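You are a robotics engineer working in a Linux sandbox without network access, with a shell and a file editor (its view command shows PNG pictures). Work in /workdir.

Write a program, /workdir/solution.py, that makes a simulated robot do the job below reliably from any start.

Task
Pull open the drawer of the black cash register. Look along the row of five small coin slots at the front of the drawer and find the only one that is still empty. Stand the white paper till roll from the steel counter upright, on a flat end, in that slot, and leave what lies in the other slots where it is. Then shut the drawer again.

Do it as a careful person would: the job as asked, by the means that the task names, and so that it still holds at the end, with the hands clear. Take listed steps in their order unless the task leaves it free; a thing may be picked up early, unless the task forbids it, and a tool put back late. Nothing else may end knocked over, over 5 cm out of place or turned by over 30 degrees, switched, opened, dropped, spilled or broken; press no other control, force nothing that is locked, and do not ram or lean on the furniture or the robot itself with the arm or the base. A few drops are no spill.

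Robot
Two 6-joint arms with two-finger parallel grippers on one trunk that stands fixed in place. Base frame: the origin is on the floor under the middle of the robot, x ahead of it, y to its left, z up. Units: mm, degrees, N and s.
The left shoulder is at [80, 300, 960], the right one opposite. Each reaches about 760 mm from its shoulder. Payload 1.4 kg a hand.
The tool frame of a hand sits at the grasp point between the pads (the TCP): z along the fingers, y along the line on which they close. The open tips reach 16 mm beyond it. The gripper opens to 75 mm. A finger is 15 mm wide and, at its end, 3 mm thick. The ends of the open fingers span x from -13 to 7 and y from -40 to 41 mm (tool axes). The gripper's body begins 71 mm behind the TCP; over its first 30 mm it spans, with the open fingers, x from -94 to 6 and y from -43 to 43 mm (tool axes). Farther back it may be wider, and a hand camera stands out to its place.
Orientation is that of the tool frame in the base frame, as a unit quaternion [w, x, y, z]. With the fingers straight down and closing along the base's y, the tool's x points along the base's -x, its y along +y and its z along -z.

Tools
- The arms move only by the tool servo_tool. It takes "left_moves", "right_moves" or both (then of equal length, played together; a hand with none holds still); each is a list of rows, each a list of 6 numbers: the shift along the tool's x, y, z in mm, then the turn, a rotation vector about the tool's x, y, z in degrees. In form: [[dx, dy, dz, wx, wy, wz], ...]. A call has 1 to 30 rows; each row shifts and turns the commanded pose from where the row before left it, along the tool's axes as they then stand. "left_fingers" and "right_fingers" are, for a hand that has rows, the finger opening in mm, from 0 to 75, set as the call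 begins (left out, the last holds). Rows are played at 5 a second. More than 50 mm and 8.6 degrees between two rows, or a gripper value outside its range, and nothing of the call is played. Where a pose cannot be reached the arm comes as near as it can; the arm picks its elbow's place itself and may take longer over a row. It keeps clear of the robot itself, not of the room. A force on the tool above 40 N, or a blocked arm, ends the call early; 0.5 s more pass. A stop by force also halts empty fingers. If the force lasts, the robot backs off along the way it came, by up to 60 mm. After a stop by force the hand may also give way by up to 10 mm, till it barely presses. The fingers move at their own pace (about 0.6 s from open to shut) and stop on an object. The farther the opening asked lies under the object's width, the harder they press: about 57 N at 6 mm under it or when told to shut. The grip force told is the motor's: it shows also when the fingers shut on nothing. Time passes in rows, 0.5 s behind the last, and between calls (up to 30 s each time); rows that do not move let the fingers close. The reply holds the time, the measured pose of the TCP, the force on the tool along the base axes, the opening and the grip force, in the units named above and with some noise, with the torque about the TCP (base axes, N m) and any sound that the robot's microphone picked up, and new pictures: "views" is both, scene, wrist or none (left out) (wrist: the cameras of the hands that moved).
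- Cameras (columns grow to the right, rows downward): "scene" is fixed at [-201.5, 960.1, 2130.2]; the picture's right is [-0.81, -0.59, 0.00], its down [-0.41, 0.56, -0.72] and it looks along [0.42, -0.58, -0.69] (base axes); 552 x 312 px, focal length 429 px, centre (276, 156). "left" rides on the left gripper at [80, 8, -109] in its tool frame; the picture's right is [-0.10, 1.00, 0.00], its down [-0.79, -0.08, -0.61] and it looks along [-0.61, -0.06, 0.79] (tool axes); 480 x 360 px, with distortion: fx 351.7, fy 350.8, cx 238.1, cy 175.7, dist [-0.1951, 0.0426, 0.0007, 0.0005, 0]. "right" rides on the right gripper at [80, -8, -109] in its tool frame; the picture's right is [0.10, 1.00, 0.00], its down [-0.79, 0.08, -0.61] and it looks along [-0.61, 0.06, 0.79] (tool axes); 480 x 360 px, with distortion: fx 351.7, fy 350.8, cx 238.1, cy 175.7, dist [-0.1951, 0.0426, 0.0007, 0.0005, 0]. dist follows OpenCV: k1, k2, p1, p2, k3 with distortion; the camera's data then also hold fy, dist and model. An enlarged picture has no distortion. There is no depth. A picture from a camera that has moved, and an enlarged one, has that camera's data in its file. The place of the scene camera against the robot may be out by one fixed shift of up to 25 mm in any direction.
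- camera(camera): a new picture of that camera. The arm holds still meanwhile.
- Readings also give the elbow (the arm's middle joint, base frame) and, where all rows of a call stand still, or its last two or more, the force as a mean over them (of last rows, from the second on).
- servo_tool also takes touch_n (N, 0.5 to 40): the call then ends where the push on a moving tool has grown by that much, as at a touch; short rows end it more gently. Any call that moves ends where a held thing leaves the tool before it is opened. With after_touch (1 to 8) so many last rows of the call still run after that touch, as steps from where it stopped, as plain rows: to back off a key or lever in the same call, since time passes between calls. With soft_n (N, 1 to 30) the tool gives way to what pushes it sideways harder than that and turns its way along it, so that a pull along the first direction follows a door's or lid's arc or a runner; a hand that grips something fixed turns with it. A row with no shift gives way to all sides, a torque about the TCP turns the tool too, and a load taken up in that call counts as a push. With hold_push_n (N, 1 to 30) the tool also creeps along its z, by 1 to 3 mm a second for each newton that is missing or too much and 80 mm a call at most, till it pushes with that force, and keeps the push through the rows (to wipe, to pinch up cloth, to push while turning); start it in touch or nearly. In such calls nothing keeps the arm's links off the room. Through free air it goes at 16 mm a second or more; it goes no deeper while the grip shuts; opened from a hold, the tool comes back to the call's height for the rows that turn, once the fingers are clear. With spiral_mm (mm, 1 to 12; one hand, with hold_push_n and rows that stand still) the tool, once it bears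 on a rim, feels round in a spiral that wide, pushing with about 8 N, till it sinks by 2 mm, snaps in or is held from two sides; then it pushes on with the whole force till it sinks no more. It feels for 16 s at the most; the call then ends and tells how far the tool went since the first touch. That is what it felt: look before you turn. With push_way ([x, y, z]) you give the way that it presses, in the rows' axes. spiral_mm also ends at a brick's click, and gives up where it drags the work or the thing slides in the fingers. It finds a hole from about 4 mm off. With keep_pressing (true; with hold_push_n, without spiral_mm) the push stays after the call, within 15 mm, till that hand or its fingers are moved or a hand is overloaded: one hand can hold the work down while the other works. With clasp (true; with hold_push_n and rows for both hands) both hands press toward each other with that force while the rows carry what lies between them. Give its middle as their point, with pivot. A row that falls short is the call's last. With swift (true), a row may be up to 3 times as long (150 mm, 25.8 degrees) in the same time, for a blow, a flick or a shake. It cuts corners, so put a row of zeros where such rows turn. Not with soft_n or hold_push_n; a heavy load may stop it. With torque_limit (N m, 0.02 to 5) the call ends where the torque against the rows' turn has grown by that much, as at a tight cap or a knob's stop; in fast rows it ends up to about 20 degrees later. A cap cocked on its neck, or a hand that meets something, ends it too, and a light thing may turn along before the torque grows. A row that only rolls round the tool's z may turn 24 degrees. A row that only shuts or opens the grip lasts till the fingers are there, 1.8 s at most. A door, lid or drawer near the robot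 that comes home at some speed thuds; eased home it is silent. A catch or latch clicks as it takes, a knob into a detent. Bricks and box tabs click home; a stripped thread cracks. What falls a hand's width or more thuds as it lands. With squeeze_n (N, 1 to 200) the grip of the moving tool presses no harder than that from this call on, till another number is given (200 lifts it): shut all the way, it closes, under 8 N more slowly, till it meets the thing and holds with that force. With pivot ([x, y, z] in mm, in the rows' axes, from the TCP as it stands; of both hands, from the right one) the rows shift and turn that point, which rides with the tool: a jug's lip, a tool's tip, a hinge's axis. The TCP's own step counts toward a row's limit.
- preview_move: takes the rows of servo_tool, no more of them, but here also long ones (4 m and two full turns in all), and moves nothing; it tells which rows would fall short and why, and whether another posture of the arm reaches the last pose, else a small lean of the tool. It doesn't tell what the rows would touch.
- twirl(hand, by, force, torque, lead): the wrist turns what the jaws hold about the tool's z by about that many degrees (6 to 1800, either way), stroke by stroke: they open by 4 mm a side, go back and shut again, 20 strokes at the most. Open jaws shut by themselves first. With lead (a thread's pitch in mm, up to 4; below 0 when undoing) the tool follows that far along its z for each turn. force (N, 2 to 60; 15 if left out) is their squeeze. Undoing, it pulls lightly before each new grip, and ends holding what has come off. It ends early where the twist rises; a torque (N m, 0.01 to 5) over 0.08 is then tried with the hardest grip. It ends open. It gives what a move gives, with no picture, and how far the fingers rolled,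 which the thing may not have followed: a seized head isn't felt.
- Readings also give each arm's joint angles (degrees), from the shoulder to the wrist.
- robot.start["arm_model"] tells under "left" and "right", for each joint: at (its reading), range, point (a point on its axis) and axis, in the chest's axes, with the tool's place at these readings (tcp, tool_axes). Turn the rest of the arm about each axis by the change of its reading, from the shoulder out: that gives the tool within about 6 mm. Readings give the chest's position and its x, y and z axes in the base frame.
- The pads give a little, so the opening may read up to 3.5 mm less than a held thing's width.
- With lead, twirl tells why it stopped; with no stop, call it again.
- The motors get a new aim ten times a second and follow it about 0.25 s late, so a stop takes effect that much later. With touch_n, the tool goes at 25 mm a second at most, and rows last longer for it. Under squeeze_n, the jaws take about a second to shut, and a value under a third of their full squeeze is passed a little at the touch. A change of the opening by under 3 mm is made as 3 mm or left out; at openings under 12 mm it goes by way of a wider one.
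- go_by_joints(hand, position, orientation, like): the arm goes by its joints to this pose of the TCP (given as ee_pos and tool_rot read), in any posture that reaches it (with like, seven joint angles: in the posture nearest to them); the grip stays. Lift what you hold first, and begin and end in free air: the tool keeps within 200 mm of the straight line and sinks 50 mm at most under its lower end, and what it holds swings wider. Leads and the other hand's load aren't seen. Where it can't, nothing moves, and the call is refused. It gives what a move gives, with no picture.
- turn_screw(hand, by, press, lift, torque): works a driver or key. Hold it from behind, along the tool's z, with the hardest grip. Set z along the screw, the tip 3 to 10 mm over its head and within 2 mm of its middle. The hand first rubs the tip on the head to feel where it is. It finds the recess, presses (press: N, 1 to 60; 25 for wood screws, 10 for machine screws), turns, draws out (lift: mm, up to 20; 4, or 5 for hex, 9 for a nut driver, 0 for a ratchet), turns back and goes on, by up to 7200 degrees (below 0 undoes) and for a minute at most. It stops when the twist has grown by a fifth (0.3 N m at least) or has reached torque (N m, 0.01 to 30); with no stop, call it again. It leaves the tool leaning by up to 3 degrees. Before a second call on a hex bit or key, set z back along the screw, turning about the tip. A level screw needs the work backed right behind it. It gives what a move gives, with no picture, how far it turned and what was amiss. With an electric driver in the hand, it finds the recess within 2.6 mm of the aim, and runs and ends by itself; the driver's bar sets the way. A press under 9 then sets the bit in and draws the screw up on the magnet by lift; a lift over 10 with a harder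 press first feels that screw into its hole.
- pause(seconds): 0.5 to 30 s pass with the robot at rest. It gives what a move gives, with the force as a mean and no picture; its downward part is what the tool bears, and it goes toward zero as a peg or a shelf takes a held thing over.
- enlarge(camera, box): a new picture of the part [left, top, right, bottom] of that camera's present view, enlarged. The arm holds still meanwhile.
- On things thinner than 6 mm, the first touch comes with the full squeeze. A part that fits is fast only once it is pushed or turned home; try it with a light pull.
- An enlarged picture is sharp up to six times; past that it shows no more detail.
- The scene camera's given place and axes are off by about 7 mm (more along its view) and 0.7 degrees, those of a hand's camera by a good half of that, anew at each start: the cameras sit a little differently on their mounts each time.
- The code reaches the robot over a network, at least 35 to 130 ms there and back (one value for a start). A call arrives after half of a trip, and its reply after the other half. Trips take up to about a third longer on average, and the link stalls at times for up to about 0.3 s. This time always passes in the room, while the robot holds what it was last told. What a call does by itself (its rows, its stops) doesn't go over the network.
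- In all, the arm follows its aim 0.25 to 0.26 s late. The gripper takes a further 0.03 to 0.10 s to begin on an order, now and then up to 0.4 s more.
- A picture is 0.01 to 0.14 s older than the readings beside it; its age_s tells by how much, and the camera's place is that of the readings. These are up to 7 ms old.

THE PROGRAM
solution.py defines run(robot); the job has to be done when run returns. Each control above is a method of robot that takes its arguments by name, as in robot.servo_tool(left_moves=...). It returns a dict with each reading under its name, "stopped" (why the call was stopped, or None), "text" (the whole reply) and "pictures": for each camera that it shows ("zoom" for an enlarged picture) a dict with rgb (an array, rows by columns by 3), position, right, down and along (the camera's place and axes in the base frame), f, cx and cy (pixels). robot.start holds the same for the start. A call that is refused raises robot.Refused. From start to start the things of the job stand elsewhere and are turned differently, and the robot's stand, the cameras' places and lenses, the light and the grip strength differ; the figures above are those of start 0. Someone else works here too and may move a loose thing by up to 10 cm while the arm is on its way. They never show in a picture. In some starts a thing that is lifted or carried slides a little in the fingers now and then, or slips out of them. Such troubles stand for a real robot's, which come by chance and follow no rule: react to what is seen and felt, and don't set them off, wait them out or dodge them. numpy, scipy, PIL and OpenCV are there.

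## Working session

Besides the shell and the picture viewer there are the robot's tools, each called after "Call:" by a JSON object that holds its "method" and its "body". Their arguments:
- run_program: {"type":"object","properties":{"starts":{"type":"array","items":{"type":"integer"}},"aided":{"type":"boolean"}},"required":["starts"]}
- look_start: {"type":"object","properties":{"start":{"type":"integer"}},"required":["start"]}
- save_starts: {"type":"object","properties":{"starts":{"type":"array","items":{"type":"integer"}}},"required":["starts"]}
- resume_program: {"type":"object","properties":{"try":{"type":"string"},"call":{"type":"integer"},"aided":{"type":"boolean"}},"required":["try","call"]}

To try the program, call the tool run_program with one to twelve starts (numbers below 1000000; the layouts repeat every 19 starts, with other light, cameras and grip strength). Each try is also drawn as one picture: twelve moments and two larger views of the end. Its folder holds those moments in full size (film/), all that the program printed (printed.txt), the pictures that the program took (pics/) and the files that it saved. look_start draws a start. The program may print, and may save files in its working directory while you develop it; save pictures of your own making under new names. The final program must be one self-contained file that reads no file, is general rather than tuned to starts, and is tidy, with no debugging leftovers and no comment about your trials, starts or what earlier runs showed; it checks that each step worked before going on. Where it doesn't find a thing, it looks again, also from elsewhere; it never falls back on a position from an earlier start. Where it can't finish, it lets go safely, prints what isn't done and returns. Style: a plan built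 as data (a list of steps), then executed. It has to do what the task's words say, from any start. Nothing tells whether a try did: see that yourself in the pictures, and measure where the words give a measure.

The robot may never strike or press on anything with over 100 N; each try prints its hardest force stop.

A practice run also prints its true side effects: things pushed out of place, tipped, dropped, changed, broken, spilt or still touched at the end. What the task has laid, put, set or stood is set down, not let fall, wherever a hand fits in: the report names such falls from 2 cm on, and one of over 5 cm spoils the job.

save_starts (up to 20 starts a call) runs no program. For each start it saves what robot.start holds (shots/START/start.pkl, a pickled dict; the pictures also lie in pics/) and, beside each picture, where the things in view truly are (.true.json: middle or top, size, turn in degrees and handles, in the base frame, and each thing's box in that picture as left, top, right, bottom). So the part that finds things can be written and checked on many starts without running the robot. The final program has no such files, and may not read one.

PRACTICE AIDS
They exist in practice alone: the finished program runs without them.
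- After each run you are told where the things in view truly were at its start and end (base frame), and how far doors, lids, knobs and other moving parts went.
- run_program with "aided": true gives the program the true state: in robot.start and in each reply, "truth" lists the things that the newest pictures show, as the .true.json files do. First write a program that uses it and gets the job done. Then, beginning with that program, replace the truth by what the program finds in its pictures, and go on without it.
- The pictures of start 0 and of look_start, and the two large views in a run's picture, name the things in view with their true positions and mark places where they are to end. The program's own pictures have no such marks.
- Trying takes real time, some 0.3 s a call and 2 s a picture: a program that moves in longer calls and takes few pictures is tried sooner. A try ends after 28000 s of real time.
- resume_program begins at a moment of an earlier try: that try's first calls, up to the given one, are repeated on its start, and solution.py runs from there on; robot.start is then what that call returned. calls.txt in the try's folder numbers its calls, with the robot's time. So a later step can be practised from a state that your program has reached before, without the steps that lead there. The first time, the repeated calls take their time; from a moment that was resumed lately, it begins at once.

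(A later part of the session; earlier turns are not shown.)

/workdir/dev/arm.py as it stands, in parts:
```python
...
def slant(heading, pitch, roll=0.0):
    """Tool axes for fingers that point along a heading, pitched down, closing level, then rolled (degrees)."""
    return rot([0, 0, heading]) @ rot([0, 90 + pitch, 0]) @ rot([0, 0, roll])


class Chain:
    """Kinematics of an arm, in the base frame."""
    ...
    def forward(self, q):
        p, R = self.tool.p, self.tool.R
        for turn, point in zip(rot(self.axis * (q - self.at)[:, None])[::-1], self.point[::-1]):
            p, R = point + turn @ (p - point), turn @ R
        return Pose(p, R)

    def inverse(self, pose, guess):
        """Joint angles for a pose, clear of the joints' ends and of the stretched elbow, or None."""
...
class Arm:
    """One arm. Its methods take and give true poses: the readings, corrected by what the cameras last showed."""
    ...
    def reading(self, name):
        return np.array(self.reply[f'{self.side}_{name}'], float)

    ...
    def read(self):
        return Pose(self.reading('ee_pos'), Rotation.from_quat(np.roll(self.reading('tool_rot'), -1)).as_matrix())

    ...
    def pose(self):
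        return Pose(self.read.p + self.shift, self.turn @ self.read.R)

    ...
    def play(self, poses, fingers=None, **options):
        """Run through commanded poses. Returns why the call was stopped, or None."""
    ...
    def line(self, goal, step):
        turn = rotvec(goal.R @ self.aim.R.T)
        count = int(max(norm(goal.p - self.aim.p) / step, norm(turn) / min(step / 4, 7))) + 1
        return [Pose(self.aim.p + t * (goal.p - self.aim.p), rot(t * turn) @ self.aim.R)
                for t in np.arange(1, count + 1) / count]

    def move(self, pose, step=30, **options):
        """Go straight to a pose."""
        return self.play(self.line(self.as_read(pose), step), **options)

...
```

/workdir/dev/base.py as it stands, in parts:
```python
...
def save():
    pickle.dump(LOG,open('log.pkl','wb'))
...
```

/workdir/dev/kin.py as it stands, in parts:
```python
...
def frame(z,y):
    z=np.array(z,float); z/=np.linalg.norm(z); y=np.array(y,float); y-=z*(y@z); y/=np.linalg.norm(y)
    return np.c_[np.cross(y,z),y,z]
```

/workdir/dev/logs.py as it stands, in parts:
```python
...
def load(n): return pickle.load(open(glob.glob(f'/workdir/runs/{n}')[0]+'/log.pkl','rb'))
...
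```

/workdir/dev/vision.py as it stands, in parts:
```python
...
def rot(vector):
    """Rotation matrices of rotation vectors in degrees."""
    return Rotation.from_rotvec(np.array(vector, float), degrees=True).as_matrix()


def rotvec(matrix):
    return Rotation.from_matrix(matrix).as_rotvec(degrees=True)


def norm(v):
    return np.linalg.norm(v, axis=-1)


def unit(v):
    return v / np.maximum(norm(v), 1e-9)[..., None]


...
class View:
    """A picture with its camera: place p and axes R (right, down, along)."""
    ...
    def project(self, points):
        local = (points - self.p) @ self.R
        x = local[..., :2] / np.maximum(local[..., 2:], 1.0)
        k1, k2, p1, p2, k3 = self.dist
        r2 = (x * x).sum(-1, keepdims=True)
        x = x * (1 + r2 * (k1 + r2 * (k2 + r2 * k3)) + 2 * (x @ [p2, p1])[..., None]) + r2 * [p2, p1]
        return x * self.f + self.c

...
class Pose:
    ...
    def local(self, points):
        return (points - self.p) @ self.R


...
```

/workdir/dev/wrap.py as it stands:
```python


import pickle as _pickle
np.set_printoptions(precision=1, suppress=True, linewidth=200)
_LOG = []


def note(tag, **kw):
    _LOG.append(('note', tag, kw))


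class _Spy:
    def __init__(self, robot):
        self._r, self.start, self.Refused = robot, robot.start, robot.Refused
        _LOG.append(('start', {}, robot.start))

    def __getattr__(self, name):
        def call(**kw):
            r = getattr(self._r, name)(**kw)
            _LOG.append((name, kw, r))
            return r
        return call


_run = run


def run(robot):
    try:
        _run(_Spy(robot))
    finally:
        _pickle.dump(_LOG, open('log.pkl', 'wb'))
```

```bash
cd /workdir && python3 dev/notes.py -c '013*' | cut -c1-260; python3 dev/fric.py '013*' | cut -c1-200
```

```text
== 013_start2
  [0] mount o=[ 7.6 -2.3  6.8] s=0.25 
1 left 5 1.9 [294.8, 299.6, 1042.4] [-0.8, -1.1, -4.2] 74.9 [0, -16, 0, 104, 71, 90, 0] None
  [1] mount o=[ 2.5 -0.6  1.1] s=0.28 
2 right 5 3.9 [389.6, -304.0, 1041.1] [2.1, 1.4, 0.6] 74.9 [-1, 4, 0, 87, 68, 90, 0] None
3 left 4 5.3 [324.6, 295.8, 1128.6] [-2.9, -1.0, -4.6] 74.9 [1, -11, 0, 81, 80, 84, -20] None
4 right 19 9.8 [474.0, -293.3, 1287.5] [-1.6, 1.0, -0.3] 74.9 [-23, 9, 0, 67, 47, 26, 101] None
5 right 1 10.6 [474.1, -293.3, 1287.4] [-1.6, 0.9, -1.5] 74.9 [-23, 9, 0, 67, 47, 26, 101] None
  [6] keypad m=0.85 p=[706.9 -92.8 898.1] 
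  [6] right bias s=[0.1 4.6 4.3] r=[-1.  -0.3  0.6] reg=[706.9 -92.8 900. ] 
7 right 11 14.1 [576.3, -65.1, 1104.5] [-1.7, -1.9, 0.8] 54.1 [28, 14, 0, 102, -11, 117, 97] None
8 right 1 14.9 [576.1, -64.9, 1104.5] [-0.8, -0.7, 1.7] 54.1 [28, 14, 0, 102, -11, 117, 97] None
  [9] keypad m=0.65 p=[719.8 -91.4 911.9] 
  [9] right bias s=[-6.2 10.2 -4.2] r=[-2.9  1.6  0.4] 
10 right 6 17.4 [664.3, -109.1, 968.2] [-4.9, -1.0, 2.3] 54.1 [18, 40, 0, 100, -38, 108, 95] None
11 right 1 18.2 [667.3, -109.9, 962.8] [-4.3, -1.8, 0.3] 54.1 [18, 41, 0, 99, -38, 108, 95] None
12 right 1 19.1 [669.0, -109.1, 965.2] [-4.6, -1.5, 0.6] 54.1 [18, 41, 0, 99, -38, 108, 95] None
13 right 1 19.9 [669.5, -110.5, 965.4] [-2.8, 0.1, 1.1] 54.1 [18, 41, 0, 99, -38, 108, 95] None
14 right 1 20.8 [669.7, -110.5, 965.7] [-2.3, 0.5, 1.7] 54.1 [18, 41, 0, 99, -38, 108, 95] None
15 right 1 21.6 [669.7, -110.5, 965.7] [-2.1, 0.4, 1.9] 54.1 [18, 41, 0, 99, -38, 108, 95] None
16 right 13 22.8 [670.9, -111.6, 957.7] [2.7, 1.1, -0.2] 54.1 [18, 42, 0, 99, -38, 108, 95] stopped in row 3 (right hand): the force on the tool changed by as much as was asked; the commanded pose now lies on the row's line, as far along as the tool got
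  [16] touch st=stopped in row 3 (right hand): the force on the tool changed by as much as was asked; the commanded pose now lies on the row's line, as far along as the tool got p=[-42.2  -8.6  53.5] r=[ 0.1  0.4 -0.3] 
17 right 1 23.6 [667.9, -111.8, 953.0] [8.5, 2.8, -2.5] 54.1 [18, 42, 0, 99, -38, 107, 94] None
18 right 4 25.5 [667.3, -112.3, 952.3] [3.5, 1.2, -0.8] 0.0 [18, 42, 0, 100, -38, 107, 94] None
  [18] grip o=0.00 p=[-45.8  -9.3  48.1] 
19 right 20 30.1 [385.2, -113.9, 956.1] [4.0, 1.0, -2.6] 0.0 [41, -2, 0, 164, -56, 129, 100] None
  [19] pulled pull=285 d=[-282.1   -1.6    3.8] {'dr': 0.0, 'roll': ([518.0, 290.0, 925.0], 0)}
20 right 4 32.0 [385.5, -113.8, 958.4] [-0.2, 0.1, 1.4] 54.1 [41, -2, 0, 164, -57, 129, 100] None
21 right 2 33.0 [355.3, -114.1, 959.3] [4.2, 0.1, -3.0] 54.1 [46, -8, 0, 168, -54, 135, 102] None
22 right 5 34.6 [384.4, -115.1, 1085.4] [-1.0, -1.7, -1.8] 54.1 [40, -28, 0, 145, -13, 128, 99] None
23 right 11 37.5 [480.4, -246.1, 1228.2] [-5.7, 4.7, -4.2] 0.0 [-16, 9, 0, 76, 48, 28, 98] None
24 right 1 38.3 [480.4, -246.1, 1228.3] [-2.8, 2.4, -3.6] 0.0 [-16, 9, 0, 76, 48, 28, 98] None
  [24] drawer m=0.90 d=0.00 o=282.10 p=[ 688.  -101.   880.3] 
  [24] right bias s=[2.3 4.4 2.9] r=[-0.9 -0.4  0.9] cont=[280 500 544 484 356] 
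25 left 1 39.6 [324.9, 295.6, 1129.5] [0.7, 1.5, -0.2] 74.9 [1, -11, 0, 81, 80, 84, -20] None
  [25] roll c=[519.4 290.4 918.9] a=[ 0. -0.  1.] m=(1.00,1.00,0.64) 
  [25] left bias s=[0.  0.  5.9] r=[-0.1 -0.   0. ] 
26 left 6 42.4 [419.4, 293.4, 1001.6] [0.8, 0.7, 2.5] 74.9 [1, -12, 0, 120, 25, 90, 0] None
27 left 1 43.2 [419.5, 292.2, 997.7] [-2.3, 0.6, 0.2] 74.9 [1, -12, 0, 121, 25, 90, 0] None
28 left 1 44.1 [419.5, 292.2, 997.7] [-3.0, 0.8, 0.5] 74.9 [1, -12, 0, 121, 25, 90, 0] None
  [28] roll c=[521.7 289.4 925.4] a=[ 0. -0.  1.] m=(1.00,1.00,0.60) 
  [28] left bias s=[0.  0.  5.2] r=[-0.2 -0.2 -0. ] 
29 left 5 46.7 [467.1, 291.6, 967.1] [-4.0, 0.3, -1.1] 74.9 [1, 0, 0, 116, 18, 90, 0] None
30 left 1 47.6 [471.8, 291.5, 969.4] [-3.3, 0.4, -1.4] 74.9 [1, 1, 0, 116, 18, 91, 0] None
31 left 1 48.4 [471.9, 290.5, 968.6] [-2.7, 0.7, -0.5] 74.9 [2, 1, 0, 116, 18, 90, 0] None
32 left 1 49.3 [472.0, 290.5, 968.7] [-4.3, -0.1, -1.4] 74.9 [2, 1, 0, 116, 18, 90, 0] None
  [32] roll c=[522.  289.6 926.6] a=[-0. -0.  1.] m=(1.00,0.75,0.55) 
  [32] left bias s=[0.  0.  3.6] r=[-0.3 -0.2  0. ] 
33 left 5 52.6 [516.6, 290.7, 945.4] [-5.0, -0.2, -1.6] 74.9 [1, 12, 0, 109, 14, 90, 0] None
34 left 1 53.5 [519.4, 289.8, 945.2] [-4.4, 0.6, -0.9] 74.9 [1, 12, 0, 108, 13, 90, 0] None
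35 left 1 54.3 [519.5, 289.8, 945.2] [-4.3, 0.1, -1.1] 74.9 [1, 12, 0, 108, 13, 90, 0] None
  [35] roll c=[523.2 290.1 924.6] a=[0. 0. 1.] m=(0.84,0.50,0.39) 
  [35] left bias s=[0.  0.  3.8] r=[-0.2 -3.  -0. ] 
  [35] pregrasp rel=[-4.8 -0.5 24. ] 
36 left 4 58.3 [520.4, 289.7, 945.9] [-4.8, 1.2, -0.5] 45.5 [1, 12, 0, 108, 14, 90, 0] None
  [36] grasp o=45.50 
37 left 4 59.7 [519.3, 290.8, 963.4] [2.7, -1.2, -2.6] 45.5 [1, 12, 0, 104, 20, 90, 0] None
38 left 1 60.6 [519.4, 290.4, 963.3] [0.8, 0.0, -3.4] 45.5 [1, 12, 0, 104, 20, 90, 0] None
  [38] held c=[11.6  0.  14.4] a=[-41.7  -0.  -39.3] m=0.44 {'dr': 0.0, 'roll': ([517.0, 290.0, 942.0], 2)}
  [38] lean t=0.00 
39 left 4 62.2 [511.5, 292.2, 1027.8] [-1.3, 0.1, -3.0] 45.5 [1, 11, 0, 89, 37, 90, 0] None
  [39] lean t=0.00 
40 left 13 65.4 [507.2, 37.3, 1038.1] [-5.4, 3.1, -5.1] 45.5 [30, 26, 0, 67, 43, 89, 1] None
41 left 1 66.3 [505.6, 33.4, 1039.1] [-3.8, 1.9, -2.3] 45.5 [30, 26, 0, 67, 43, 89, 1] None
42 right 1 67.1 [480.7, -246.4, 1228.9] [-2.2, 1.9, -2.5] 0.0 [-16, 9, 0, 75, 48, 28, 98] None
  [43] observed c=[-15.5 -23.5  25.8] d=[-14.4 -23.7 -50.8] a=[-3.9 -1.6 57.1] m=0.12 s=0.14 slot=[508.8  32.  948. ] {'dr': 0.0, 'roll': ([502.0, 33.0, 1017.0], 3)}
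  [43] lean t=0.00 
44 left 2 68.6 [521.7, 59.5, 1062.8] [-9.3, 4.0, -6.4] 45.5 [26, 32, 0, 51, 56, 84, 0] None
45 left 1 69.5 [521.2, 57.8, 1064.1] [0.3, -0.5, 0.1] 45.5 [26, 33, 0, 50, 56, 83, 0] None
46 left 1 70.3 [523.0, 58.3, 1063.3] [-6.6, 3.7, -5.2] 45.5 [26, 33, 0, 50, 57, 83, 0] None
47 right 1 71.2 [480.7, -246.5, 1229.0] [-2.3, 1.2, -2.4] 0.0 [-16, 9, 0, 75, 48, 28, 98] None
  [48] observed c=[-19.2 -22.1  41.6] d=[-19.8 -23.   -8.2] a=[-3.   2.7 57.2] m=0.09 s=0.14 slot=[508.8  32.  948. ] {'dr': 0.0, 'roll': ([517.0, 56.0, 1041.0], 7)}
  [48] lean t=1.50 
49 left 2 72.7 [542.0, 82.6, 1064.5] [-10.6, 3.1, -6.8] 45.5 [22, 42, 0, 32, 68, 82, -4] None
50 left 1 73.5 [542.6, 80.4, 1064.5] [-8.5, 3.8, -6.2] 45.5 [22, 43, 0, 31, 68, 82, -4] None
51 right 1 74.4 [480.8, -246.8, 1229.4] [-2.1, 1.1, -1.6] 0.0 [-16, 9, 0, 75, 48, 28, 98] None
  [52] observed c=[-20.5 -30.5  51.9] d=[-20.3 -31.    9.2] a=[ 0.3 16.8 54.8] m=0.12 s=0.14 slot=[508.8  32.  948. ] {'dr': 0.0, 'roll': ([536.0, 80.0, 1042.0], 9)}
  [52] lean t=6.00 
53 left 4 76.5 [556.6, 98.8, 1051.7] [5.3, -2.7, 2.4] 45.5 [22, 45, 0, 30, 69, 87, -11] None
54 left 2 77.6 [561.7, 106.2, 1053.3] [5.4, -2.0, 0.9] 45.5 [22, 47, 0, 26, 70, 89, -13] None
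55 left 1 78.4 [562.0, 108.5, 1056.6] [-3.4, 1.8, -2.5] 45.5 [22, 47, 0, 25, 71, 90, -14] None
56 left 1 79.3 [562.0, 106.1, 1051.4] [2.6, -0.9, 1.5] 45.5 [23, 46, 0, 28, 70, 91, -14] None
57 left 13 80.4 [561.8, 105.8, 1043.9] [7.9, -3.8, 2.9] 45.5 [23, 44, 0, 33, 67, 91, -14] stopped in row 2 (left hand): the force on the tool changed by as much as was asked; the commanded pose now lies on the row's line, as far along as the tool got
  [57] down st=stopped in row 2 (left hand): the force on the tool changed by as much as was asked; the commanded pose now lies on the row's line, as far along as the tool got 
58 right 1 81.2 [480.7, -246.4, 1229.6] [0.7, 0.4, -0.1] 0.0 [-16, 9, 0, 75, 48, 28, 98] None
  [59] observed c=[-13.2 -13.6  19.6] d=[-13.3 -12.7 -10.9] a=[-0.2 21.6 53.1] m=0.12 s=0.17 slot=[508.8  32.  948. ] {'dr': 0.0, 'roll': ([558.0, 112.0, 1018.0], 15)}
60 left 4 83.8 [560.5, 107.0, 1033.3] [4.9, -1.7, 1.8] 57.8 [23, 43, 0, 38, 64, 91, -15] None
61 left 4 85.2 [560.7, 106.5, 1073.1] [-2.9, 1.4, -0.3] 57.8 [23, 49, 0, 17, 75, 92, -15] None
r 4 dq [-22.41   5.03 -19.65 -21.11 -64.14 101.84] cmd-q [-0.29  0.21 -0.28 -0.66 -0.68  0.12] mm [ 0.  -1.7  2.5] model 0.1
r 5 dq [ 0.01  0.04 -0.09  0.09  0.07 -0.16] cmd-q [-0.3   0.17 -0.2  -0.75 -0.75  0.28] mm [-0.1 -1.7  2.6] model 0.1
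r 7 dq [ 51.39   5.42  34.74 -58.04  91.65  -4.38] cmd-q [ 0.16  0.64  1.09 -1.63  0.49 -0.51] mm [ 0.6  0.5 -8.8] model 0.2
r 8 dq [-0.   -0.03  0.16 -0.27 -0.1  -0.08] cmd-q [ 0.16  0.67  0.92 -1.36  0.6  -0.43] mm [ 0.8  0.3 -8.8] model 0.1
r 10 dq [ -9.96  25.44  -1.95 -26.39  -9.63  -1.7 ] cmd-q [-0.27  1.07 -0.92 -0.14 -0.27 -0.4 ] mm [ 3.8 -1.1 -4. ] model 0.1
r 11 dq [-0.18  1.05 -0.71 -0.16 -0.09 -0.37] cmd-q [-0.31  0.87 -0.95 -0.09 -0.38 -0.27] mm [ 3.9 -1.1 -1.8] model 0.2
r 12 dq [ 0.01  0.15 -0.55  0.09 -0.06  0.19] cmd-q [-0.38  0.72 -0.59 -0.1  -0.44 -0.47] mm [ 2.9 -2.1 -3.1] model 0.1
r 13 dq [-0.14 -0.06 -0.08  0.26 -0.03  0.02] cmd-q [-0.32  0.68 -0.22 -0.47 -0.49 -0.62] mm [ 1.7 -1.6 -4.2] model 0.2
r 14 dq [-0.    0.08  0.03 -0.35  0.01 -0.07] cmd-q [-0.27  0.54  0.1  -0.39 -0.54 -0.68] mm [ 0.4 -1.3 -5.4] model 0.1
r 15 dq [0. 0. 0. 0. 0. 0.] cmd-q [-0.27  0.54  0.1  -0.39 -0.54 -0.68] mm [ 0.4 -1.3 -5.4] model 0.1
l 3 dq [  0.67   5.71 -23.3    9.33  -5.29 -19.52] cmd-q [ 0.18  0.42 -0.76  0.52 -0.04 -0.2 ] mm [ 0.4 -0.8  1.4] model 0.1
l 25 dq [ 0.04  0.07 -0.25  0.07  0.    0.04] cmd-q [ 0.14  0.35 -0.51  0.44 -0.04 -0.24] mm [ 0.1 -0.6  0.5] model 0.1
l 26 dq [  0.37  -1.73  39.76 -54.89   5.41  19.33] cmd-q [ 0.31  0.64 -0.11  0.19  0.28  0.14] mm [ 0.2 -1.2 -3.5] model 0.1
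l 27 dq [ 0.25  0.37  0.4  -0.4   0.18  0.18] cmd-q [ 0.29  0.68 -0.43  0.54  0.3   0.08] mm [ 0.2 -1.  -2.4] model 0.1
l 28 dq [-0.  0. -0. -0. -0. -0.] cmd-q [ 0.29  0.68 -0.43  0.54  0.3   0.08] mm [ 0.2 -1.  -2.4] model 0.1
l 29 dq [-0.09 12.36 -4.56 -6.78 -0.07 -0.05] cmd-q [ 0.28  0.66 -0.79 -0.36  0.32  0.05] mm [ 4.8 -1.2  1.7] model 0.1
l 30 dq [ 0.25  0.52 -0.71 -0.42  0.65  0.1 ] cmd-q [ 0.23  0.73 -0.84 -0.06 -0.12  0.01] mm [ 4.  -2.1  0.8] model 0.1
l 31 dq [ 0.06  0.13 -0.01 -0.02 -0.17  0.13] cmd-q [ 0.23  0.7  -0.87 -0.02 -0.12 -0.12] mm [ 4.  -2.   1.2] model 0.1
l 32 dq [-0.    0.02 -0.04  0.02 -0.   -0.  ] cmd-q [ 0.23  0.68 -0.83 -0.05 -0.12 -0.12] mm [ 3.9 -2.   1.1] model 0.1
l 33 dq [-0.2  10.87 -6.8  -3.93 -0.1  -0.04] cmd-q [ 0.13  0.6  -0.63 -0.15 -0.06 -0.21] mm [ 3.3 -1.1 -0. ] model 0.2
l 34 dq [ 0.13  0.46 -0.36 -0.35  0.1   0.09] cmd-q [ 0.1   0.64 -0.82  0.15 -0.17 -0.41] mm [ 3.2 -1.1  0.2] model 0.1
l 35 dq [-0.    0.02 -0.03  0.   -0.   -0.  ] cmd-q [ 0.1   0.62 -0.8   0.15 -0.17 -0.41] mm [ 3.1 -1.1  0.2] model 0.1
l 36 dq [-0.    0.14 -0.34  0.2  -0.09 -0.21] cmd-q [ 0.11  0.48 -0.45 -0.05 -0.08 -0.19] mm [ 2.2 -1.  -0.5] model 0.1
l 37 dq [-0.11 -0.35 -4.47  6.2   0.11  0.11] cmd-q [ 0.21 -0.7  -1.13  0.41 -0.18 -0.3 ] mm [ 3.3 -2.1 12. ] model 0.1
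l 38 dq [ 0.05  0.03 -0.01 -0.02 -0.01 -0.07] cmd-q [ 0.16 -0.73 -1.12  0.43 -0.18 -0.24] mm [ 3.2 -1.7 12.1] model 0.1
l 39 dq [ -0.3   -1.24 -14.32  17.63  -0.25   0.06] cmd-q [ 0.2  -0.46 -1.5   0.76 -0.09 -0.21] mm [ 1.5 -1.8 11.7] model 0.0
l 40 dq [ 28.93  15.22 -22.     5.54  -1.37   0.74] cmd-q [ 0.4   0.21 -0.49 -0.   -0.1  -0.21] mm [-0.5 -4.1  1.4] model 0.1
l 41 dq [ 0.48  0.18 -0.48  0.27  0.06 -0.05] cmd-q [ 0.26  0.26 -0.52 -0.16 -0.15 -0.22] mm [ 0.7 -3.4  1.6] model 0.1
l 44 dq [ -4.92   5.99 -16.14  13.01  -5.14  -1.12] cmd-q [ 0.02  0.53 -0.95  0.36 -0.57 -0.35] mm [ 0.7 -2.1  0.7] model 0.2
l 45 dq [ 0.08  0.31 -0.8   0.5  -0.38 -0.05] cmd-q [-0.    0.66 -0.97  0.19 -0.51 -0.49] mm [ 1.7 -2.  -0.1] model 0.2
l 46 dq [-0.15  0.36 -0.38  0.02 -0.06 -0.01] cmd-q [ 0.12  0.51 -0.78  0.11 -0.57 -0.66] mm [ 0.8 -2.8  0.3] model 0.1
l 49 dq [ -3.41   8.94 -17.03  11.06  -1.31  -3.26] cmd-q [ 0.15  0.42 -0.48 -0.09 -0.44 -0.44] mm [ 0.8 -2.8 -0.7] model 0.1
l 50 dq [ 0.04  0.63 -1.07  0.36 -0.6  -0.39] cmd-q [ 0.25  0.22  0.02 -0.41 -0.06 -0.27] mm [ 0.8 -2.8 -1.3] model 0.1
l 53 dq [-0.25  2.36 -1.81  0.64  5.13 -6.77] cmd-q [ 0.12  0.95 -2.58  1.04  0.41 -0.5 ] mm [ 1.9 -0.2  4.2] model 0.1
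l 54 dq [ 0.2   1.47 -3.02  1.45  3.02 -2.45] cmd-q [ 0.24  0.84 -2.71  1.17  0.27 -0.53] mm [ 0.6 -1.4  5.6] model 0.5
l 55 dq [ 0.09  0.41 -1.51  0.95  0.85 -0.84] cmd-q [ 0.56  0.08 -0.79  0.02  0.63 -0.51] mm [ 0.  -3.3  3.9] model 0.4
l 56 dq [ 0.46 -0.86  2.89 -1.77  0.65 -0.25] cmd-q [ 0.52  0.05 -1.67  0.59  0.71 -0.52] mm [-0.5 -2.5  8.2] model 0.3
```

View /workdir/start0/pics/000_scene.png

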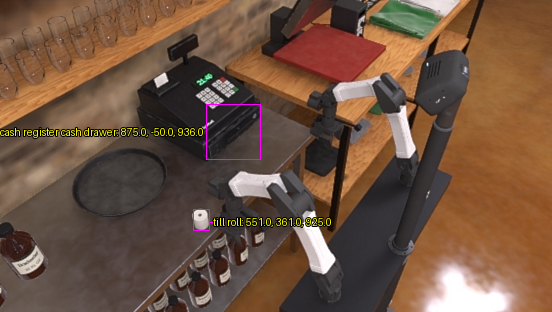

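```bash
cd /workdir && cat > dev/job2.py <<'EOF'


def run(robot):
    L,R=Arm(robot,'left'),Arm(robot,'right')
    for A in(L,R):
        A.move(Pose(A.pose.p+[-10,0,160],slant(0,68)),40)
    R.move(Pose([400,-330,1100],slant(0,68)))
    L.move(Pose([480,0,1060],slant(-33,44)))
    c0=L.chain.inverse(L.aim,L.joints)
    for j in range(6):
        st=[0.2,0.4,0.5,0.5,0.5,0.5][j]
        for k in list(range(1,7))+list(range(5,-7,-1))+list(range(-5,1)):
            c=c0.copy(); c[j]+=k*st
            L.play([L.chain.forward(c)])
            note('j',j=j,c=c,q=L.joints,pose=(L.read.p,L.read.R),f=L.reading('contact_force'))
EOF
cat dev/vision.py dev/arm.py dev/job2.py dev/wrap.py > solution.py
```

```text
(no output)
```

Call:
{"method": "run_program", "body": {"starts": [2,5,7,12]}}

```text
start 2: the program ran to its end; ended at 131 s after 148 calls; force stops 0; side effects: none; picture: runs/014_start2/film.png
truly, at the start (base frame, mm): cash register cash drawer middle [875.0, -100.0, 936.0], slid to 0.0 (shut 0.0, open 300.0); till roll middle [518.0, 290.0, 925.0], turned 67.0 degrees
truly, at the end (base frame, mm): cash register cash drawer middle [875.0, -100.0, 936.0], slid to 0.0 (shut 0.0, open 300.0); till roll middle [518.0, 290.0, 925.0], turned 67.0 degrees; cash register one key middle [850.0, -75.0, 1061.0], slid to -0.0 (shut 0.0, open 2.0); cash register five key middle [873.0, -99.0, 1068.0], slid to -0.0 (shut 0.0, open 2.0); cash register cash key middle [827.0, -219.0, 1054.0], slid to -0.0 (shut 0.0, open 2.0)
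truly, parts that move: cash register cash drawer slides from 0 (shut) to 300 (open) mm: 0 at the start, 0 to 0 on the way, 0 at the end; cash register cash key slides from 0 (shut) to 2 (open) mm: -0 at the start, -0 to -0 on the way, -0 at the end; cash register one key slides from 0 (shut) to 2 (open) mm: -0 at the start, -0 to -0 on the way, -0 at the end; cash register five key slides from 0 (shut) to 2 (open) mm: -0 at the start, -0 to -0 on the way, -0 at the end

start 5: the program ran to its end; ended at 117 s after 148 calls; force stops 0; side effects: none; picture: runs/014_start5/film.png
truly, at the start (base frame, mm): cash register cash drawer middle [825.0, -100.0, 936.0], slid to 0.0 (shut 0.0, open 300.0); till roll middle [526.0, 261.0, 925.0], turned 49.0 degrees
truly, at the end (base frame, mm): cash register cash drawer middle [825.0, -100.0, 936.0], slid to 0.0 (shut 0.0, open 300.0); till roll middle [526.0, 261.0, 925.0], turned 49.0 degrees; cash register cash key middle [777.0, -219.0, 1054.0], slid to -0.0 (shut 0.0, open 2.0); cash register void key middle [846.0, -219.0, 1076.0], slid to -0.0 (shut 0.0, open 2.0)
truly, parts that move: cash register cash drawer slides from 0 (shut) to 300 (open) mm: 0 at the start, 0 to 0 on the way, 0 at the end; cash register cash key slides from 0 (shut) to 2 (open) mm: -0 at the start, -0 to -0 on the way, -0 at the end; cash register void key slides from 0 (shut) to 2 (open) mm: -0 at the start, -0 to -0 on the way, -0 at the end

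start 7: the program ran to its end; ended at 120 s after 148 calls; force stops 0; side effects: none; picture: runs/014_start7/film.png
truly, at the start (base frame, mm): cash register cash drawer middle [875.0, -100.0, 936.0], slid to 0.0 (shut 0.0, open 300.0); till roll middle [622.0, 305.0, 925.0], turned 34.0 degrees
truly, at the end (base frame, mm): cash register cash drawer middle [875.0, -100.0, 936.0], slid to 0.0 (shut 0.0, open 300.0); till roll middle [622.0, 305.0, 925.0], turned 34.0 degrees; cash register one key middle [850.0, -75.0, 1061.0], slid to -0.0 (shut 0.0, open 2.0); cash register five key middle [873.0, -99.0, 1068.0], slid to -0.0 (shut 0.0, open 2.0); cash register cash key middle [827.0, -219.0, 1054.0], slid to -0.0 (shut 0.0, open 2.0)
truly, parts that move: cash register cash drawer slides from 0 (shut) to 300 (open) mm: 0 at the start, 0 to 0 on the way, 0 at the end; cash register one key slides from 0 (shut) to 2 (open) mm: -0 at the start, -0 to -0 on the way, -0 at the end; cash register five key slides from 0 (shut) to 2 (open) mm: -0 at the start, -0 to -0 on the way, -0 at the end; cash register cash key slides from 0 (shut) to 2 (open) mm: -0 at the start, -0 to -0 on the way, -0 at the end

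start 12: the program ran to its end; ended at 122 s after 148 calls; force stops 0; side effects: none; picture: runs/014_start12/film.png
truly, at the start (base frame, mm): cash register cash drawer middle [825.0, -50.0, 936.0], slid to 0.0 (shut 0.0, open 300.0); till roll middle [467.0, 249.0, 925.0], turned 49.0 degrees; cash register cash key middle [777.0, -169.0, 1054.0], slid to -0.0 (shut 0.0, open 2.0)
truly, at the end (base frame, mm): cash register cash drawer middle [825.0, -50.0, 936.0], slid to 0.0 (shut 0.0, open 300.0); till roll middle [467.0, 249.0, 925.0], turned 49.0 degrees; cash register one key middle [800.0, -25.0, 1061.0], slid to -0.0 (shut 0.0, open 2.0); cash register cash key middle [777.0, -169.0, 1054.0], slid to -0.0 (shut 0.0, open 2.0); cash register five key middle [823.0, -49.0, 1068.0], slid to -0.0 (shut 0.0, open 2.0); cash register void key middle [846.0, -169.0, 1076.0], slid to -0.0 (shut 0.0, open 2.0)
truly, parts that move: cash register cash drawer slides from 0 (shut) to 300 (open) mm: 0 at the start, 0 to 0 on the way, 0 at the end; cash register cash key slides from 0 (shut) to 2 (open) mm: -0 at the start, -0 to -0 on the way, -0 at the end; cash register one key slides from 0 (shut) to 2 (open) mm: -0 at the start, -0 to -0 on the way, -0 at the end; cash register five key slides from 0 (shut) to 2 (open) mm: -0 at the start, -0 to -0 on the way, -0 at the end; cash register void key slides from 0 (shut) to 2 (open) mm: -0 at the start, -0 to -0 on the way, -0 at the end
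```

```bash
cd /workdir && cat > dev/hyst.py <<'EOF'
import sys,glob,pickle
exec(open('/workdir/dev/vision.py').read()+open('/workdir/dev/arm.py').read())
from PIL import Image,ImageDraw
W=Image.new('RGB',(6*230,4*230),'white'); D=ImageDraw.Draw(W)
cols=['red','green','blue','orange','purple','gray']
def ik(C,P,q): return least_squares(lambda q:np.r_[C.forward(q).p-P.p,3*rotvec(C.forward(q).R@P.R.T)],q).x
for r,d in enumerate(sorted(glob.glob('runs/014*'))):
    L=pickle.load(open(d+'/log.pkl','rb')); C=Chain(L[0][2],'left'); N=[b for k,a,b in L if k=='note']
    for j in range(6):
        S=[b for b in N if b['j']==j]; c=np.array([b['c'] for b in S]); q=np.array([ik(C,Pose(*b['pose']),b['q']) for b in S])
        x=(c[:,j]-c[-1,j]); x/=x.max(); e=c-q
        X0,Y0=j*230+115,r*230+115
        D.rectangle([X0-110,Y0-110,X0+110,Y0+110],outline='black')
        for t in(-1,0,1): D.line([X0-110,Y0-t*55,X0+110,Y0-t*55],fill='lightgray')
        for k in range(6): D.line([(X0+100*a,Y0-55*b) for a,b in zip(x,e[:,k])],fill=cols[k],width=3 if k==j else 1)
        D.text((X0-105,Y0-105),f'{d[9:]} j{j} up {e[5,j]:.2f} dn {e[17,j]:.2f}',fill='black')
W.save('tmp/a.png')
EOF
python3 dev/hyst.py
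```

```text
(no output)
```

View /workdir/tmp/a.png

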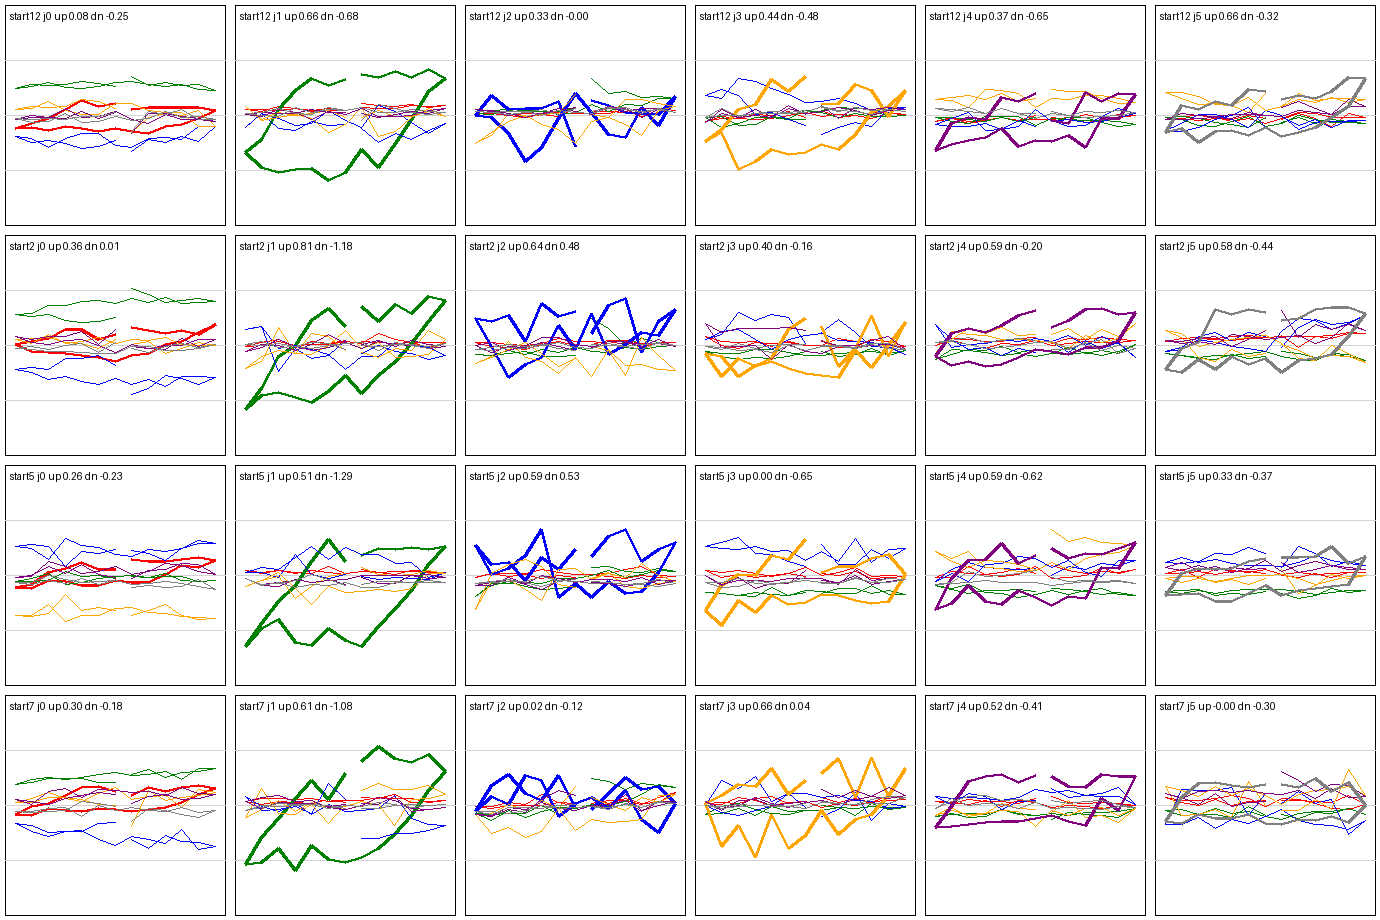

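```bash
cd /workdir && cp dev/arm.py dev/arm_old.py && cat > dev/arm.py <<'EOF'


# ---------------------------------------------------------------- the arms

FRICTION = np.array([0.2, 0.75, 0.6, 0.4, 0.4, 0.35])  # degrees by which each joint trails its command


class Trouble(Exception):
    """A step did not work."""


def slant(heading, pitch, roll=0.0):
    """Tool axes for fingers that point along a heading, pitched down, closing level, then rolled (degrees)."""
    return rot([0, 0, heading]) @ rot([0, 90 + pitch, 0]) @ rot([0, 0, roll])


class Chain:
    """Kinematics of an arm, in the base frame."""

    def __init__(self, start, side):
        model = {name: np.array(value) for name, value in start['arm_model'][side].items()}
        chest = Pose(start['chest position'], np.transpose(start['chest axes']))
        self.used = norm(model['axis']) > 0.5
        self.at, self.range = model['at'][self.used], model['range'][self.used]
        self.axis, self.point = unit(model['axis'][self.used]) @ chest.R.T, chest(model['point'][self.used])
        self.tool = Pose(chest(model['tcp']), chest.R @ Rotation.from_matrix(model['tool_axes'].T).as_matrix())

    def forward(self, q):
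        p, R = self.tool.p, self.tool.R
        for turn, point in zip(rot(self.axis * (q - self.at)[:, None])[::-1], self.point[::-1]):
            p, R = point + turn @ (p - point), turn @ R
        return Pose(p, R)

    def nearest(self, pose, guess, margin=0.0):
        """The joint angles that come nearest to a pose, and by how much they miss it."""
        low, high = self.range[:, 0] + margin * np.array([3, 3, 24, 3, 3, 1]), self.range[:, 1] - 2 * margin

        def misses(q):
            got = self.forward(q)
            return np.r_[got.p - pose.p, 3 * rotvec(got.R @ pose.R.T)]

        result = least_squares(misses, np.clip(guess, low + 0.1, high - 0.1), bounds=(low, high), max_nfev=40, xtol=1e-5)
        return result.x, norm(result.fun)

    def inverse(self, pose, guess):
        """Joint angles for a pose, clear of the joints' ends and of the stretched elbow, or None."""
        for start in (guess, self.at):
            q, miss = self.nearest(pose, start, margin=1.0)
            if miss < 0.5:
                return q
        return None


class Arm:
    """One arm. Its methods take and give true poses: the readings, corrected by what the cameras last showed."""

    def __init__(self, robot, side):
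        self.robot, self.side, self.reply = robot, side, robot.start
        self.chain = Chain(robot.start, side)
        self.aim, self.lead = self.read, np.zeros(6)
        self.shift, self.turn = np.zeros(3), np.eye(3)
        self.eye = self.read.local(robot.start['pictures'][side]['position'])

    def reading(self, name):
        return np.array(self.reply[f'{self.side}_{name}'], float)

    @property
    def read(self):
        return Pose(self.reading('ee_pos'), Rotation.from_quat(np.roll(self.reading('tool_rot'), -1)).as_matrix())

    @property
    def pose(self):
        return Pose(self.read.p + self.shift, self.turn @ self.read.R)

    @property
    def joints(self):
        return self.chain.nearest(self.read, self.reading('joint angles')[self.chain.used])[0]

    def as_read(self, pose):
        return Pose(pose.p - self.shift, self.turn.T @ pose.R)

    def reaches(self, pose):
        return self.chain.inverse(self.as_read(pose), self.joints) is not None

    def correct(self, seen, known):
        """Something that was taken to lie at `seen` lies at `known`: the hand is off by as much."""
        self.shift = known(seen.local(self.pose.p)) - self.read.p
        self.turn = known.R @ seen.R.T @ self.turn

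    def play(self, poses, fingers=None, **options):
        """Run through commanded poses. Returns why the call was stopped, or None."""
        for first in range(0, len(poses), 30):
            path = [self.aim] + poses[first:first + 30]
            rows = [np.r_[a.local(b.p), rotvec(a.R.T @ b.R)].tolist() for a, b in zip(path, path[1:])]
            orders = {f'{self.side}_moves': rows, **({} if fingers is None else {f'{self.side}_fingers': fingers})}
            self.reply = self.robot.servo_tool(**orders, **options)
            stopped = self.reply['stopped'] or ('out of reach' if 'out of reach' in self.reply['text'] else None)
            self.aim = path[-1]
            if stopped or 'soft_n' in options:
                self.aim, self.lead = self.read, np.zeros(6)
            if stopped:
                return stopped
        return None

    def follow(self, path, **options):
        """Take the joints through these angles, each led by its sag and by its friction in the way that it turns."""
        q = self.joints
        sag = self.chain.nearest(self.aim, q)[0] - q - FRICTION * self.lead
        poses = []
        for before, after in zip([q] + path, path):
            self.lead = np.clip(self.lead + (after - before) / 0.08, -1, 1)
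            poses.append(self.chain.forward(after + sag + FRICTION * self.lead))
        return self.play(poses, **options)

    def move(self, pose, step=26, **options):
        """Go straight to a pose."""
        start, goal = self.read, self.as_read(pose)
        turn = rotvec(goal.R @ start.R.T)
        count = int(max(norm(goal.p - start.p) / step, norm(turn) / min(step / 4, 4.5))) + 1
        path = [self.joints]
        for t in np.arange(1, count + 1) / count:
            path.append(self.chain.nearest(Pose(start.p + t * (goal.p - start.p), rot(t * turn) @ start.R), path[-1])[0])
        return self.follow(path[1:], **options)

    def nudge(self, shift, step=20, **options):
        return self.move(Pose(self.pose.p + shift, self.pose.R), step, **options)

    def settle(self, pose, within, step=12):
        """Go to a pose, and correct the soft joints till they are within that much of it along each axis."""
        for _ in range(5):
            stopped = self.move(pose, step)
            if stopped or (np.abs(self.pose.p - pose.p) < within).all():
                return stopped
        return None

    def swing(self, pose, **options):
        """Go to a pose along a straight line of the joints."""
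        start = self.joints
        end = self.chain.inverse(self.as_read(pose), start)
        if end is None:
            raise Trouble(f'the {self.side} hand cannot reach {pose.p.round()}')
        path, last = [], self.read
        for q in np.linspace(start, end, 300)[1:-1]:
            here = self.chain.forward(q)
            if norm(here.p - last.p) > 25 or norm(rotvec(here.R @ last.R.T)) > 4.2:
                path, last = path + [q], here
        return self.follow(path + [end], **options)

    def grip(self, opening, **options):
        self.play([self.aim] * 4, fingers=opening, **options)
        return float(self.reading('opening'))

    def view(self, picture):
        view = View(picture)
        view.p = self.pose(self.eye)
        view.R = self.turn @ view.R
        return view

    def look(self):
        self.play([self.aim], views='wrist')
        return self.view(self.reply['pictures'][self.side])

    def look_closer(self, view, points):
        return self.view(enlarge(self.robot, self.side, view, points))


def enlarge(robot, camera, view, points):
    """An enlarged picture of the part of a view that holds these points."""
    uv = view.project(points)
    low = np.clip(uv.min(0) - 8, 0, view.size - 30)
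    high = np.clip(uv.max(0) + 8, low + 30, view.size)
    return robot.enlarge(camera=camera, box=[int(v) for v in np.r_[low, high]])['pictures']['zoom']
EOF
cat > dev/job2.py <<'EOF'


def run(robot):
    L,R=Arm(robot,'left'),Arm(robot,'right')
    for A in(L,R):
        A.move(Pose(A.pose.p+[-10,0,160],slant(0,68)))
    R.move(Pose([400,-330,1100],slant(0,68)))
    rng=np.random.default_rng(1)
    for A,p0,Q in((L,[490,-20,1020],slant(-35,44)),(L,[520,280,1020],slant(0,44)),(R,[560,-100,1050],slant(0,13,88))):
        if A is R: R.swing(Pose([560,-100,1130],Q))
        for k in range(4):
            T=Pose(np.array(p0)+[0,0,40]+rng.uniform(-15,15,3),Q); A.move(T); e=[A.pose.p-T.p]
            T=Pose(T.p+[0,0,-25]+rng.uniform(-6,6,3),Q); A.move(T,12); e.append(A.pose.p-T.p)
            for i in range(3): A.move(T,12); e.append(A.pose.p-T.p)
            T=Pose(T.p+[0,0,-20],Q); A.move(T,6); e.append(A.pose.p-T.p)
            note('e',e=np.array(e),side=A.side,y=p0[1])
EOF
cat dev/vision.py dev/arm.py dev/job2.py dev/wrap.py > solution.py
python3 - <<'EOF'
import json,glob
for s in range(19):
    t=json.load(open(glob.glob(f'/workdir/shots/{s}/**/*scene.true.json',recursive=True)[0]))
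    t=t if isinstance(t,list) else t['things'] if 'things' in t else t
    d={x['name']:x['centre'] for x in t}
    r=[v for k,v in d.items() if 'roll' in k]; dr=[v for k,v in d.items() if 'drawer' in k]
    print(s,r,dr,(r[0][1]-dr[0][1]-161.5) if r and dr else None)
EOF
```

```text
0 [[551.0, 361.0, 925.0]] [[875.0, -50.0, 936.0]] 249.5
1 [[611.0, 147.0, 925.0]] [[825.0, -100.0, 936.0]] 85.5
2 [[518.0, 290.0, 925.0]] [[875.0, -100.0, 936.0]] 228.5
3 [[666.0, 126.0, 925.0]] [[875.0, -150.0, 936.0]] 114.5
4 [[642.0, 190.0, 925.0]] [[925.0, -50.0, 936.0]] 78.5
5 [[526.0, 261.0, 925.0]] [[825.0, -100.0, 936.0]] 199.5
6 [[601.0, 195.0, 925.0]] [[875.0, -100.0, 936.0]] 133.5
7 [[622.0, 305.0, 925.0]] [[875.0, -100.0, 936.0]] 243.5
8 [[572.0, 174.0, 925.0]] [[875.0, -150.0, 936.0]] 162.5
9 [[616.0, 215.0, 925.0]] [[875.0, -100.0, 936.0]] 153.5
10 [[556.0, 355.0, 925.0]] [[825.0, -50.0, 936.0]] 243.5
11 [[554.0, 225.0, 925.0]] [[875.0, -100.0, 936.0]] 163.5
12 [[467.0, 249.0, 925.0]] [[825.0, -50.0, 936.0]] 137.5
13 [[478.0, 211.0, 925.0]] [[825.0, -150.0, 936.0]] 199.5
14 [[569.0, 320.0, 925.0]] [[875.0, -100.0, 936.0]] 258.5
15 [[631.0, 282.0, 925.0]] [[875.0, -100.0, 936.0]] 220.5
16 [[640.0, 258.0, 925.0]] [[875.0, -100.0, 936.0]] 196.5
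17 [[569.0, 252.0, 925.0]] [[925.0, -100.0, 936.0]] 190.5
18 [[605.0, 196.0, 925.0]] [[875.0, -100.0, 936.0]] 134.5
```

Call:
{"method": "run_program", "body": {"starts": [2,7,21,26]}}

```text
start 2: the program ran to its end; ended at 92 s after 76 calls; force stops 0; side effects: none; picture: runs/015_start2/film.png
truly, at the start (base frame, mm): cash register cash drawer middle [875.0, -100.0, 936.0], slid to 0.0 (shut 0.0, open 300.0); till roll middle [518.0, 290.0, 925.0], turned 67.0 degrees
truly, at the end (base frame, mm): cash register cash drawer middle [875.0, -100.0, 936.0], slid to 0.0 (shut 0.0, open 300.0); till roll middle [518.0, 290.0, 925.0], turned 67.0 degrees; cash register one key middle [850.0, -75.0, 1061.0], slid to -0.0 (shut 0.0, open 2.0); cash register cash key middle [827.0, -219.0, 1054.0], slid to -0.0 (shut 0.0, open 2.0); cash register five key middle [873.0, -99.0, 1068.0], slid to -0.0 (shut 0.0, open 2.0); cash register void key middle [896.0, -219.0, 1076.0], slid to -0.0 (shut 0.0, open 2.0); round tray middle [930.0, 350.0, 912.0], turned 0.0 degrees
truly, parts that move: cash register cash drawer slides from 0 (shut) to 300 (open) mm: 0 at the start, 0 to 0 on the way, 0 at the end; cash register cash key slides from 0 (shut) to 2 (open) mm: -0 at the start, -0 to -0 on the way, -0 at the end; cash register one key slides from 0 (shut) to 2 (open) mm: -0 at the start, -0 to -0 on the way, -0 at the end; cash register five key slides from 0 (shut) to 2 (open) mm: -0 at the start, -0 to -0 on the way, -0 at the end; cash register void key slides from 0 (shut) to 2 (open) mm: -0 at the start, -0 to -0 on the way, -0 at the end

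start 7: the program ran to its end; ended at 86 s after 76 calls; force stops 0; side effects: none; picture: runs/015_start7/film.png
truly, at the start (base frame, mm): cash register cash drawer middle [875.0, -100.0, 936.0], slid to 0.0 (shut 0.0, open 300.0); till roll middle [622.0, 305.0, 925.0], turned 34.0 degrees
truly, at the end (base frame, mm): cash register cash drawer middle [875.0, -100.0, 936.0], slid to 0.0 (shut 0.0, open 300.0); till roll middle [622.0, 305.0, 925.0], turned 34.0 degrees; cash register one key middle [850.0, -75.0, 1061.0], slid to -0.0 (shut 0.0, open 2.0); cash register cash key middle [827.0, -219.0, 1054.0], slid to -0.0 (shut 0.0, open 2.0); cash register five key middle [873.0, -99.0, 1068.0], slid to -0.0 (shut 0.0, open 2.0); cash register void key middle [896.0, -219.0, 1076.0], slid to -0.0 (shut 0.0, open 2.0); round tray middle [930.0, 350.0, 912.0], turned 0.0 degrees
truly, parts that move: cash register cash drawer slides from 0 (shut) to 300 (open) mm: 0 at the start, 0 to 0 on the way, 0 at the end; cash register one key slides from 0 (shut) to 2 (open) mm: -0 at the start, -0 to -0 on the way, -0 at the end; cash register five key slides from 0 (shut) to 2 (open) mm: -0 at the start, -0 to -0 on the way, -0 at the end; cash register cash key slides from 0 (shut) to 2 (open) mm: -0 at the start, -0 to -0 on the way, -0 at the end; cash register void key slides from 0 (shut) to 2 (open) mm: -0 at the start, -0 to -0 on the way, -0 at the end

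start 21: the program ran to its end; ended at 90 s after 76 calls; force stops 0; side effects: none; picture: runs/015_start21/film.png
truly, at the start (base frame, mm): cash register cash drawer middle [875.0, -100.0, 936.0], slid to 0.0 (shut 0.0, open 300.0); till roll middle [518.0, 290.0, 925.0], turned 67.0 degrees
truly, at the end (base frame, mm): cash register cash drawer middle [875.0, -100.0, 936.0], slid to 0.0 (shut 0.0, open 300.0); till roll middle [518.0, 290.0, 925.0], turned 67.0 degrees; cash register one key middle [850.0, -75.0, 1061.0], slid to -0.0 (shut 0.0, open 2.0); cash register cash key middle [827.0, -219.0, 1054.0], slid to -0.0 (shut 0.0, open 2.0); cash register five key middle [873.0, -99.0, 1068.0], slid to -0.0 (shut 0.0, open 2.0); cash register void key middle [896.0, -219.0, 1076.0], slid to -0.0 (shut 0.0, open 2.0); round tray middle [930.0, 350.0, 912.0], turned 0.0 degrees
truly, parts that move: cash register cash drawer slides from 0 (shut) to 300 (open) mm: 0 at the start, 0 to 0 on the way, 0 at the end; cash register one key slides from 0 (shut) to 2 (open) mm: -0 at the start, -0 to -0 on the way, -0 at the end; cash register five key slides from 0 (shut) to 2 (open) mm: -0 at the start, -0 to -0 on the way, -0 at the end; cash register cash key slides from 0 (shut) to 2 (open) mm: -0 at the start, -0 to -0 on the way, -0 at the end; cash register void key slides from 0 (shut) to 2 (open) mm: -0 at the start, -0 to -0 on the way, -0 at the end

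start 26: the program ran to its end; ended at 87 s after 76 calls; force stops 0; side effects: none; picture: runs/015_start26/film.png
truly, at the start (base frame, mm): cash register cash drawer middle [875.0, -100.0, 936.0], slid to 0.0 (shut 0.0, open 300.0); till roll middle [622.0, 305.0, 925.0], turned 34.0 degrees
truly, at the end (base frame, mm): cash register cash drawer middle [875.0, -100.0, 936.0], slid to 0.0 (shut 0.0, open 300.0); till roll middle [622.0, 305.0, 925.0], turned 34.0 degrees; cash register one key middle [850.0, -75.0, 1061.0], slid to -0.0 (shut 0.0, open 2.0); cash register cash key middle [827.0, -219.0, 1054.0], slid to -0.0 (shut 0.0, open 2.0); cash register five key middle [873.0, -99.0, 1068.0], slid to -0.0 (shut 0.0, open 2.0); cash register void key middle [896.0, -219.0, 1076.0], slid to -0.0 (shut 0.0, open 2.0); round tray middle [930.0, 350.0, 912.0], turned 0.0 degrees
truly, parts that move: cash register cash drawer slides from 0 (shut) to 300 (open) mm: 0 at the start, 0 to 0 on the way, 0 at the end; cash register one key slides from 0 (shut) to 2 (open) mm: -0 at the start, -0 to -0 on the way, -0 at the end; cash register five key slides from 0 (shut) to 2 (open) mm: -0 at the start, -0 to -0 on the way, -0 at the end; cash register cash key slides from 0 (shut) to 2 (open) mm: -0 at the start, -0 to -0 on the way, -0 at the end; cash register void key slides from 0 (shut) to 2 (open) mm: -0 at the start, -0 to -0 on the way, -0 at the end
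```

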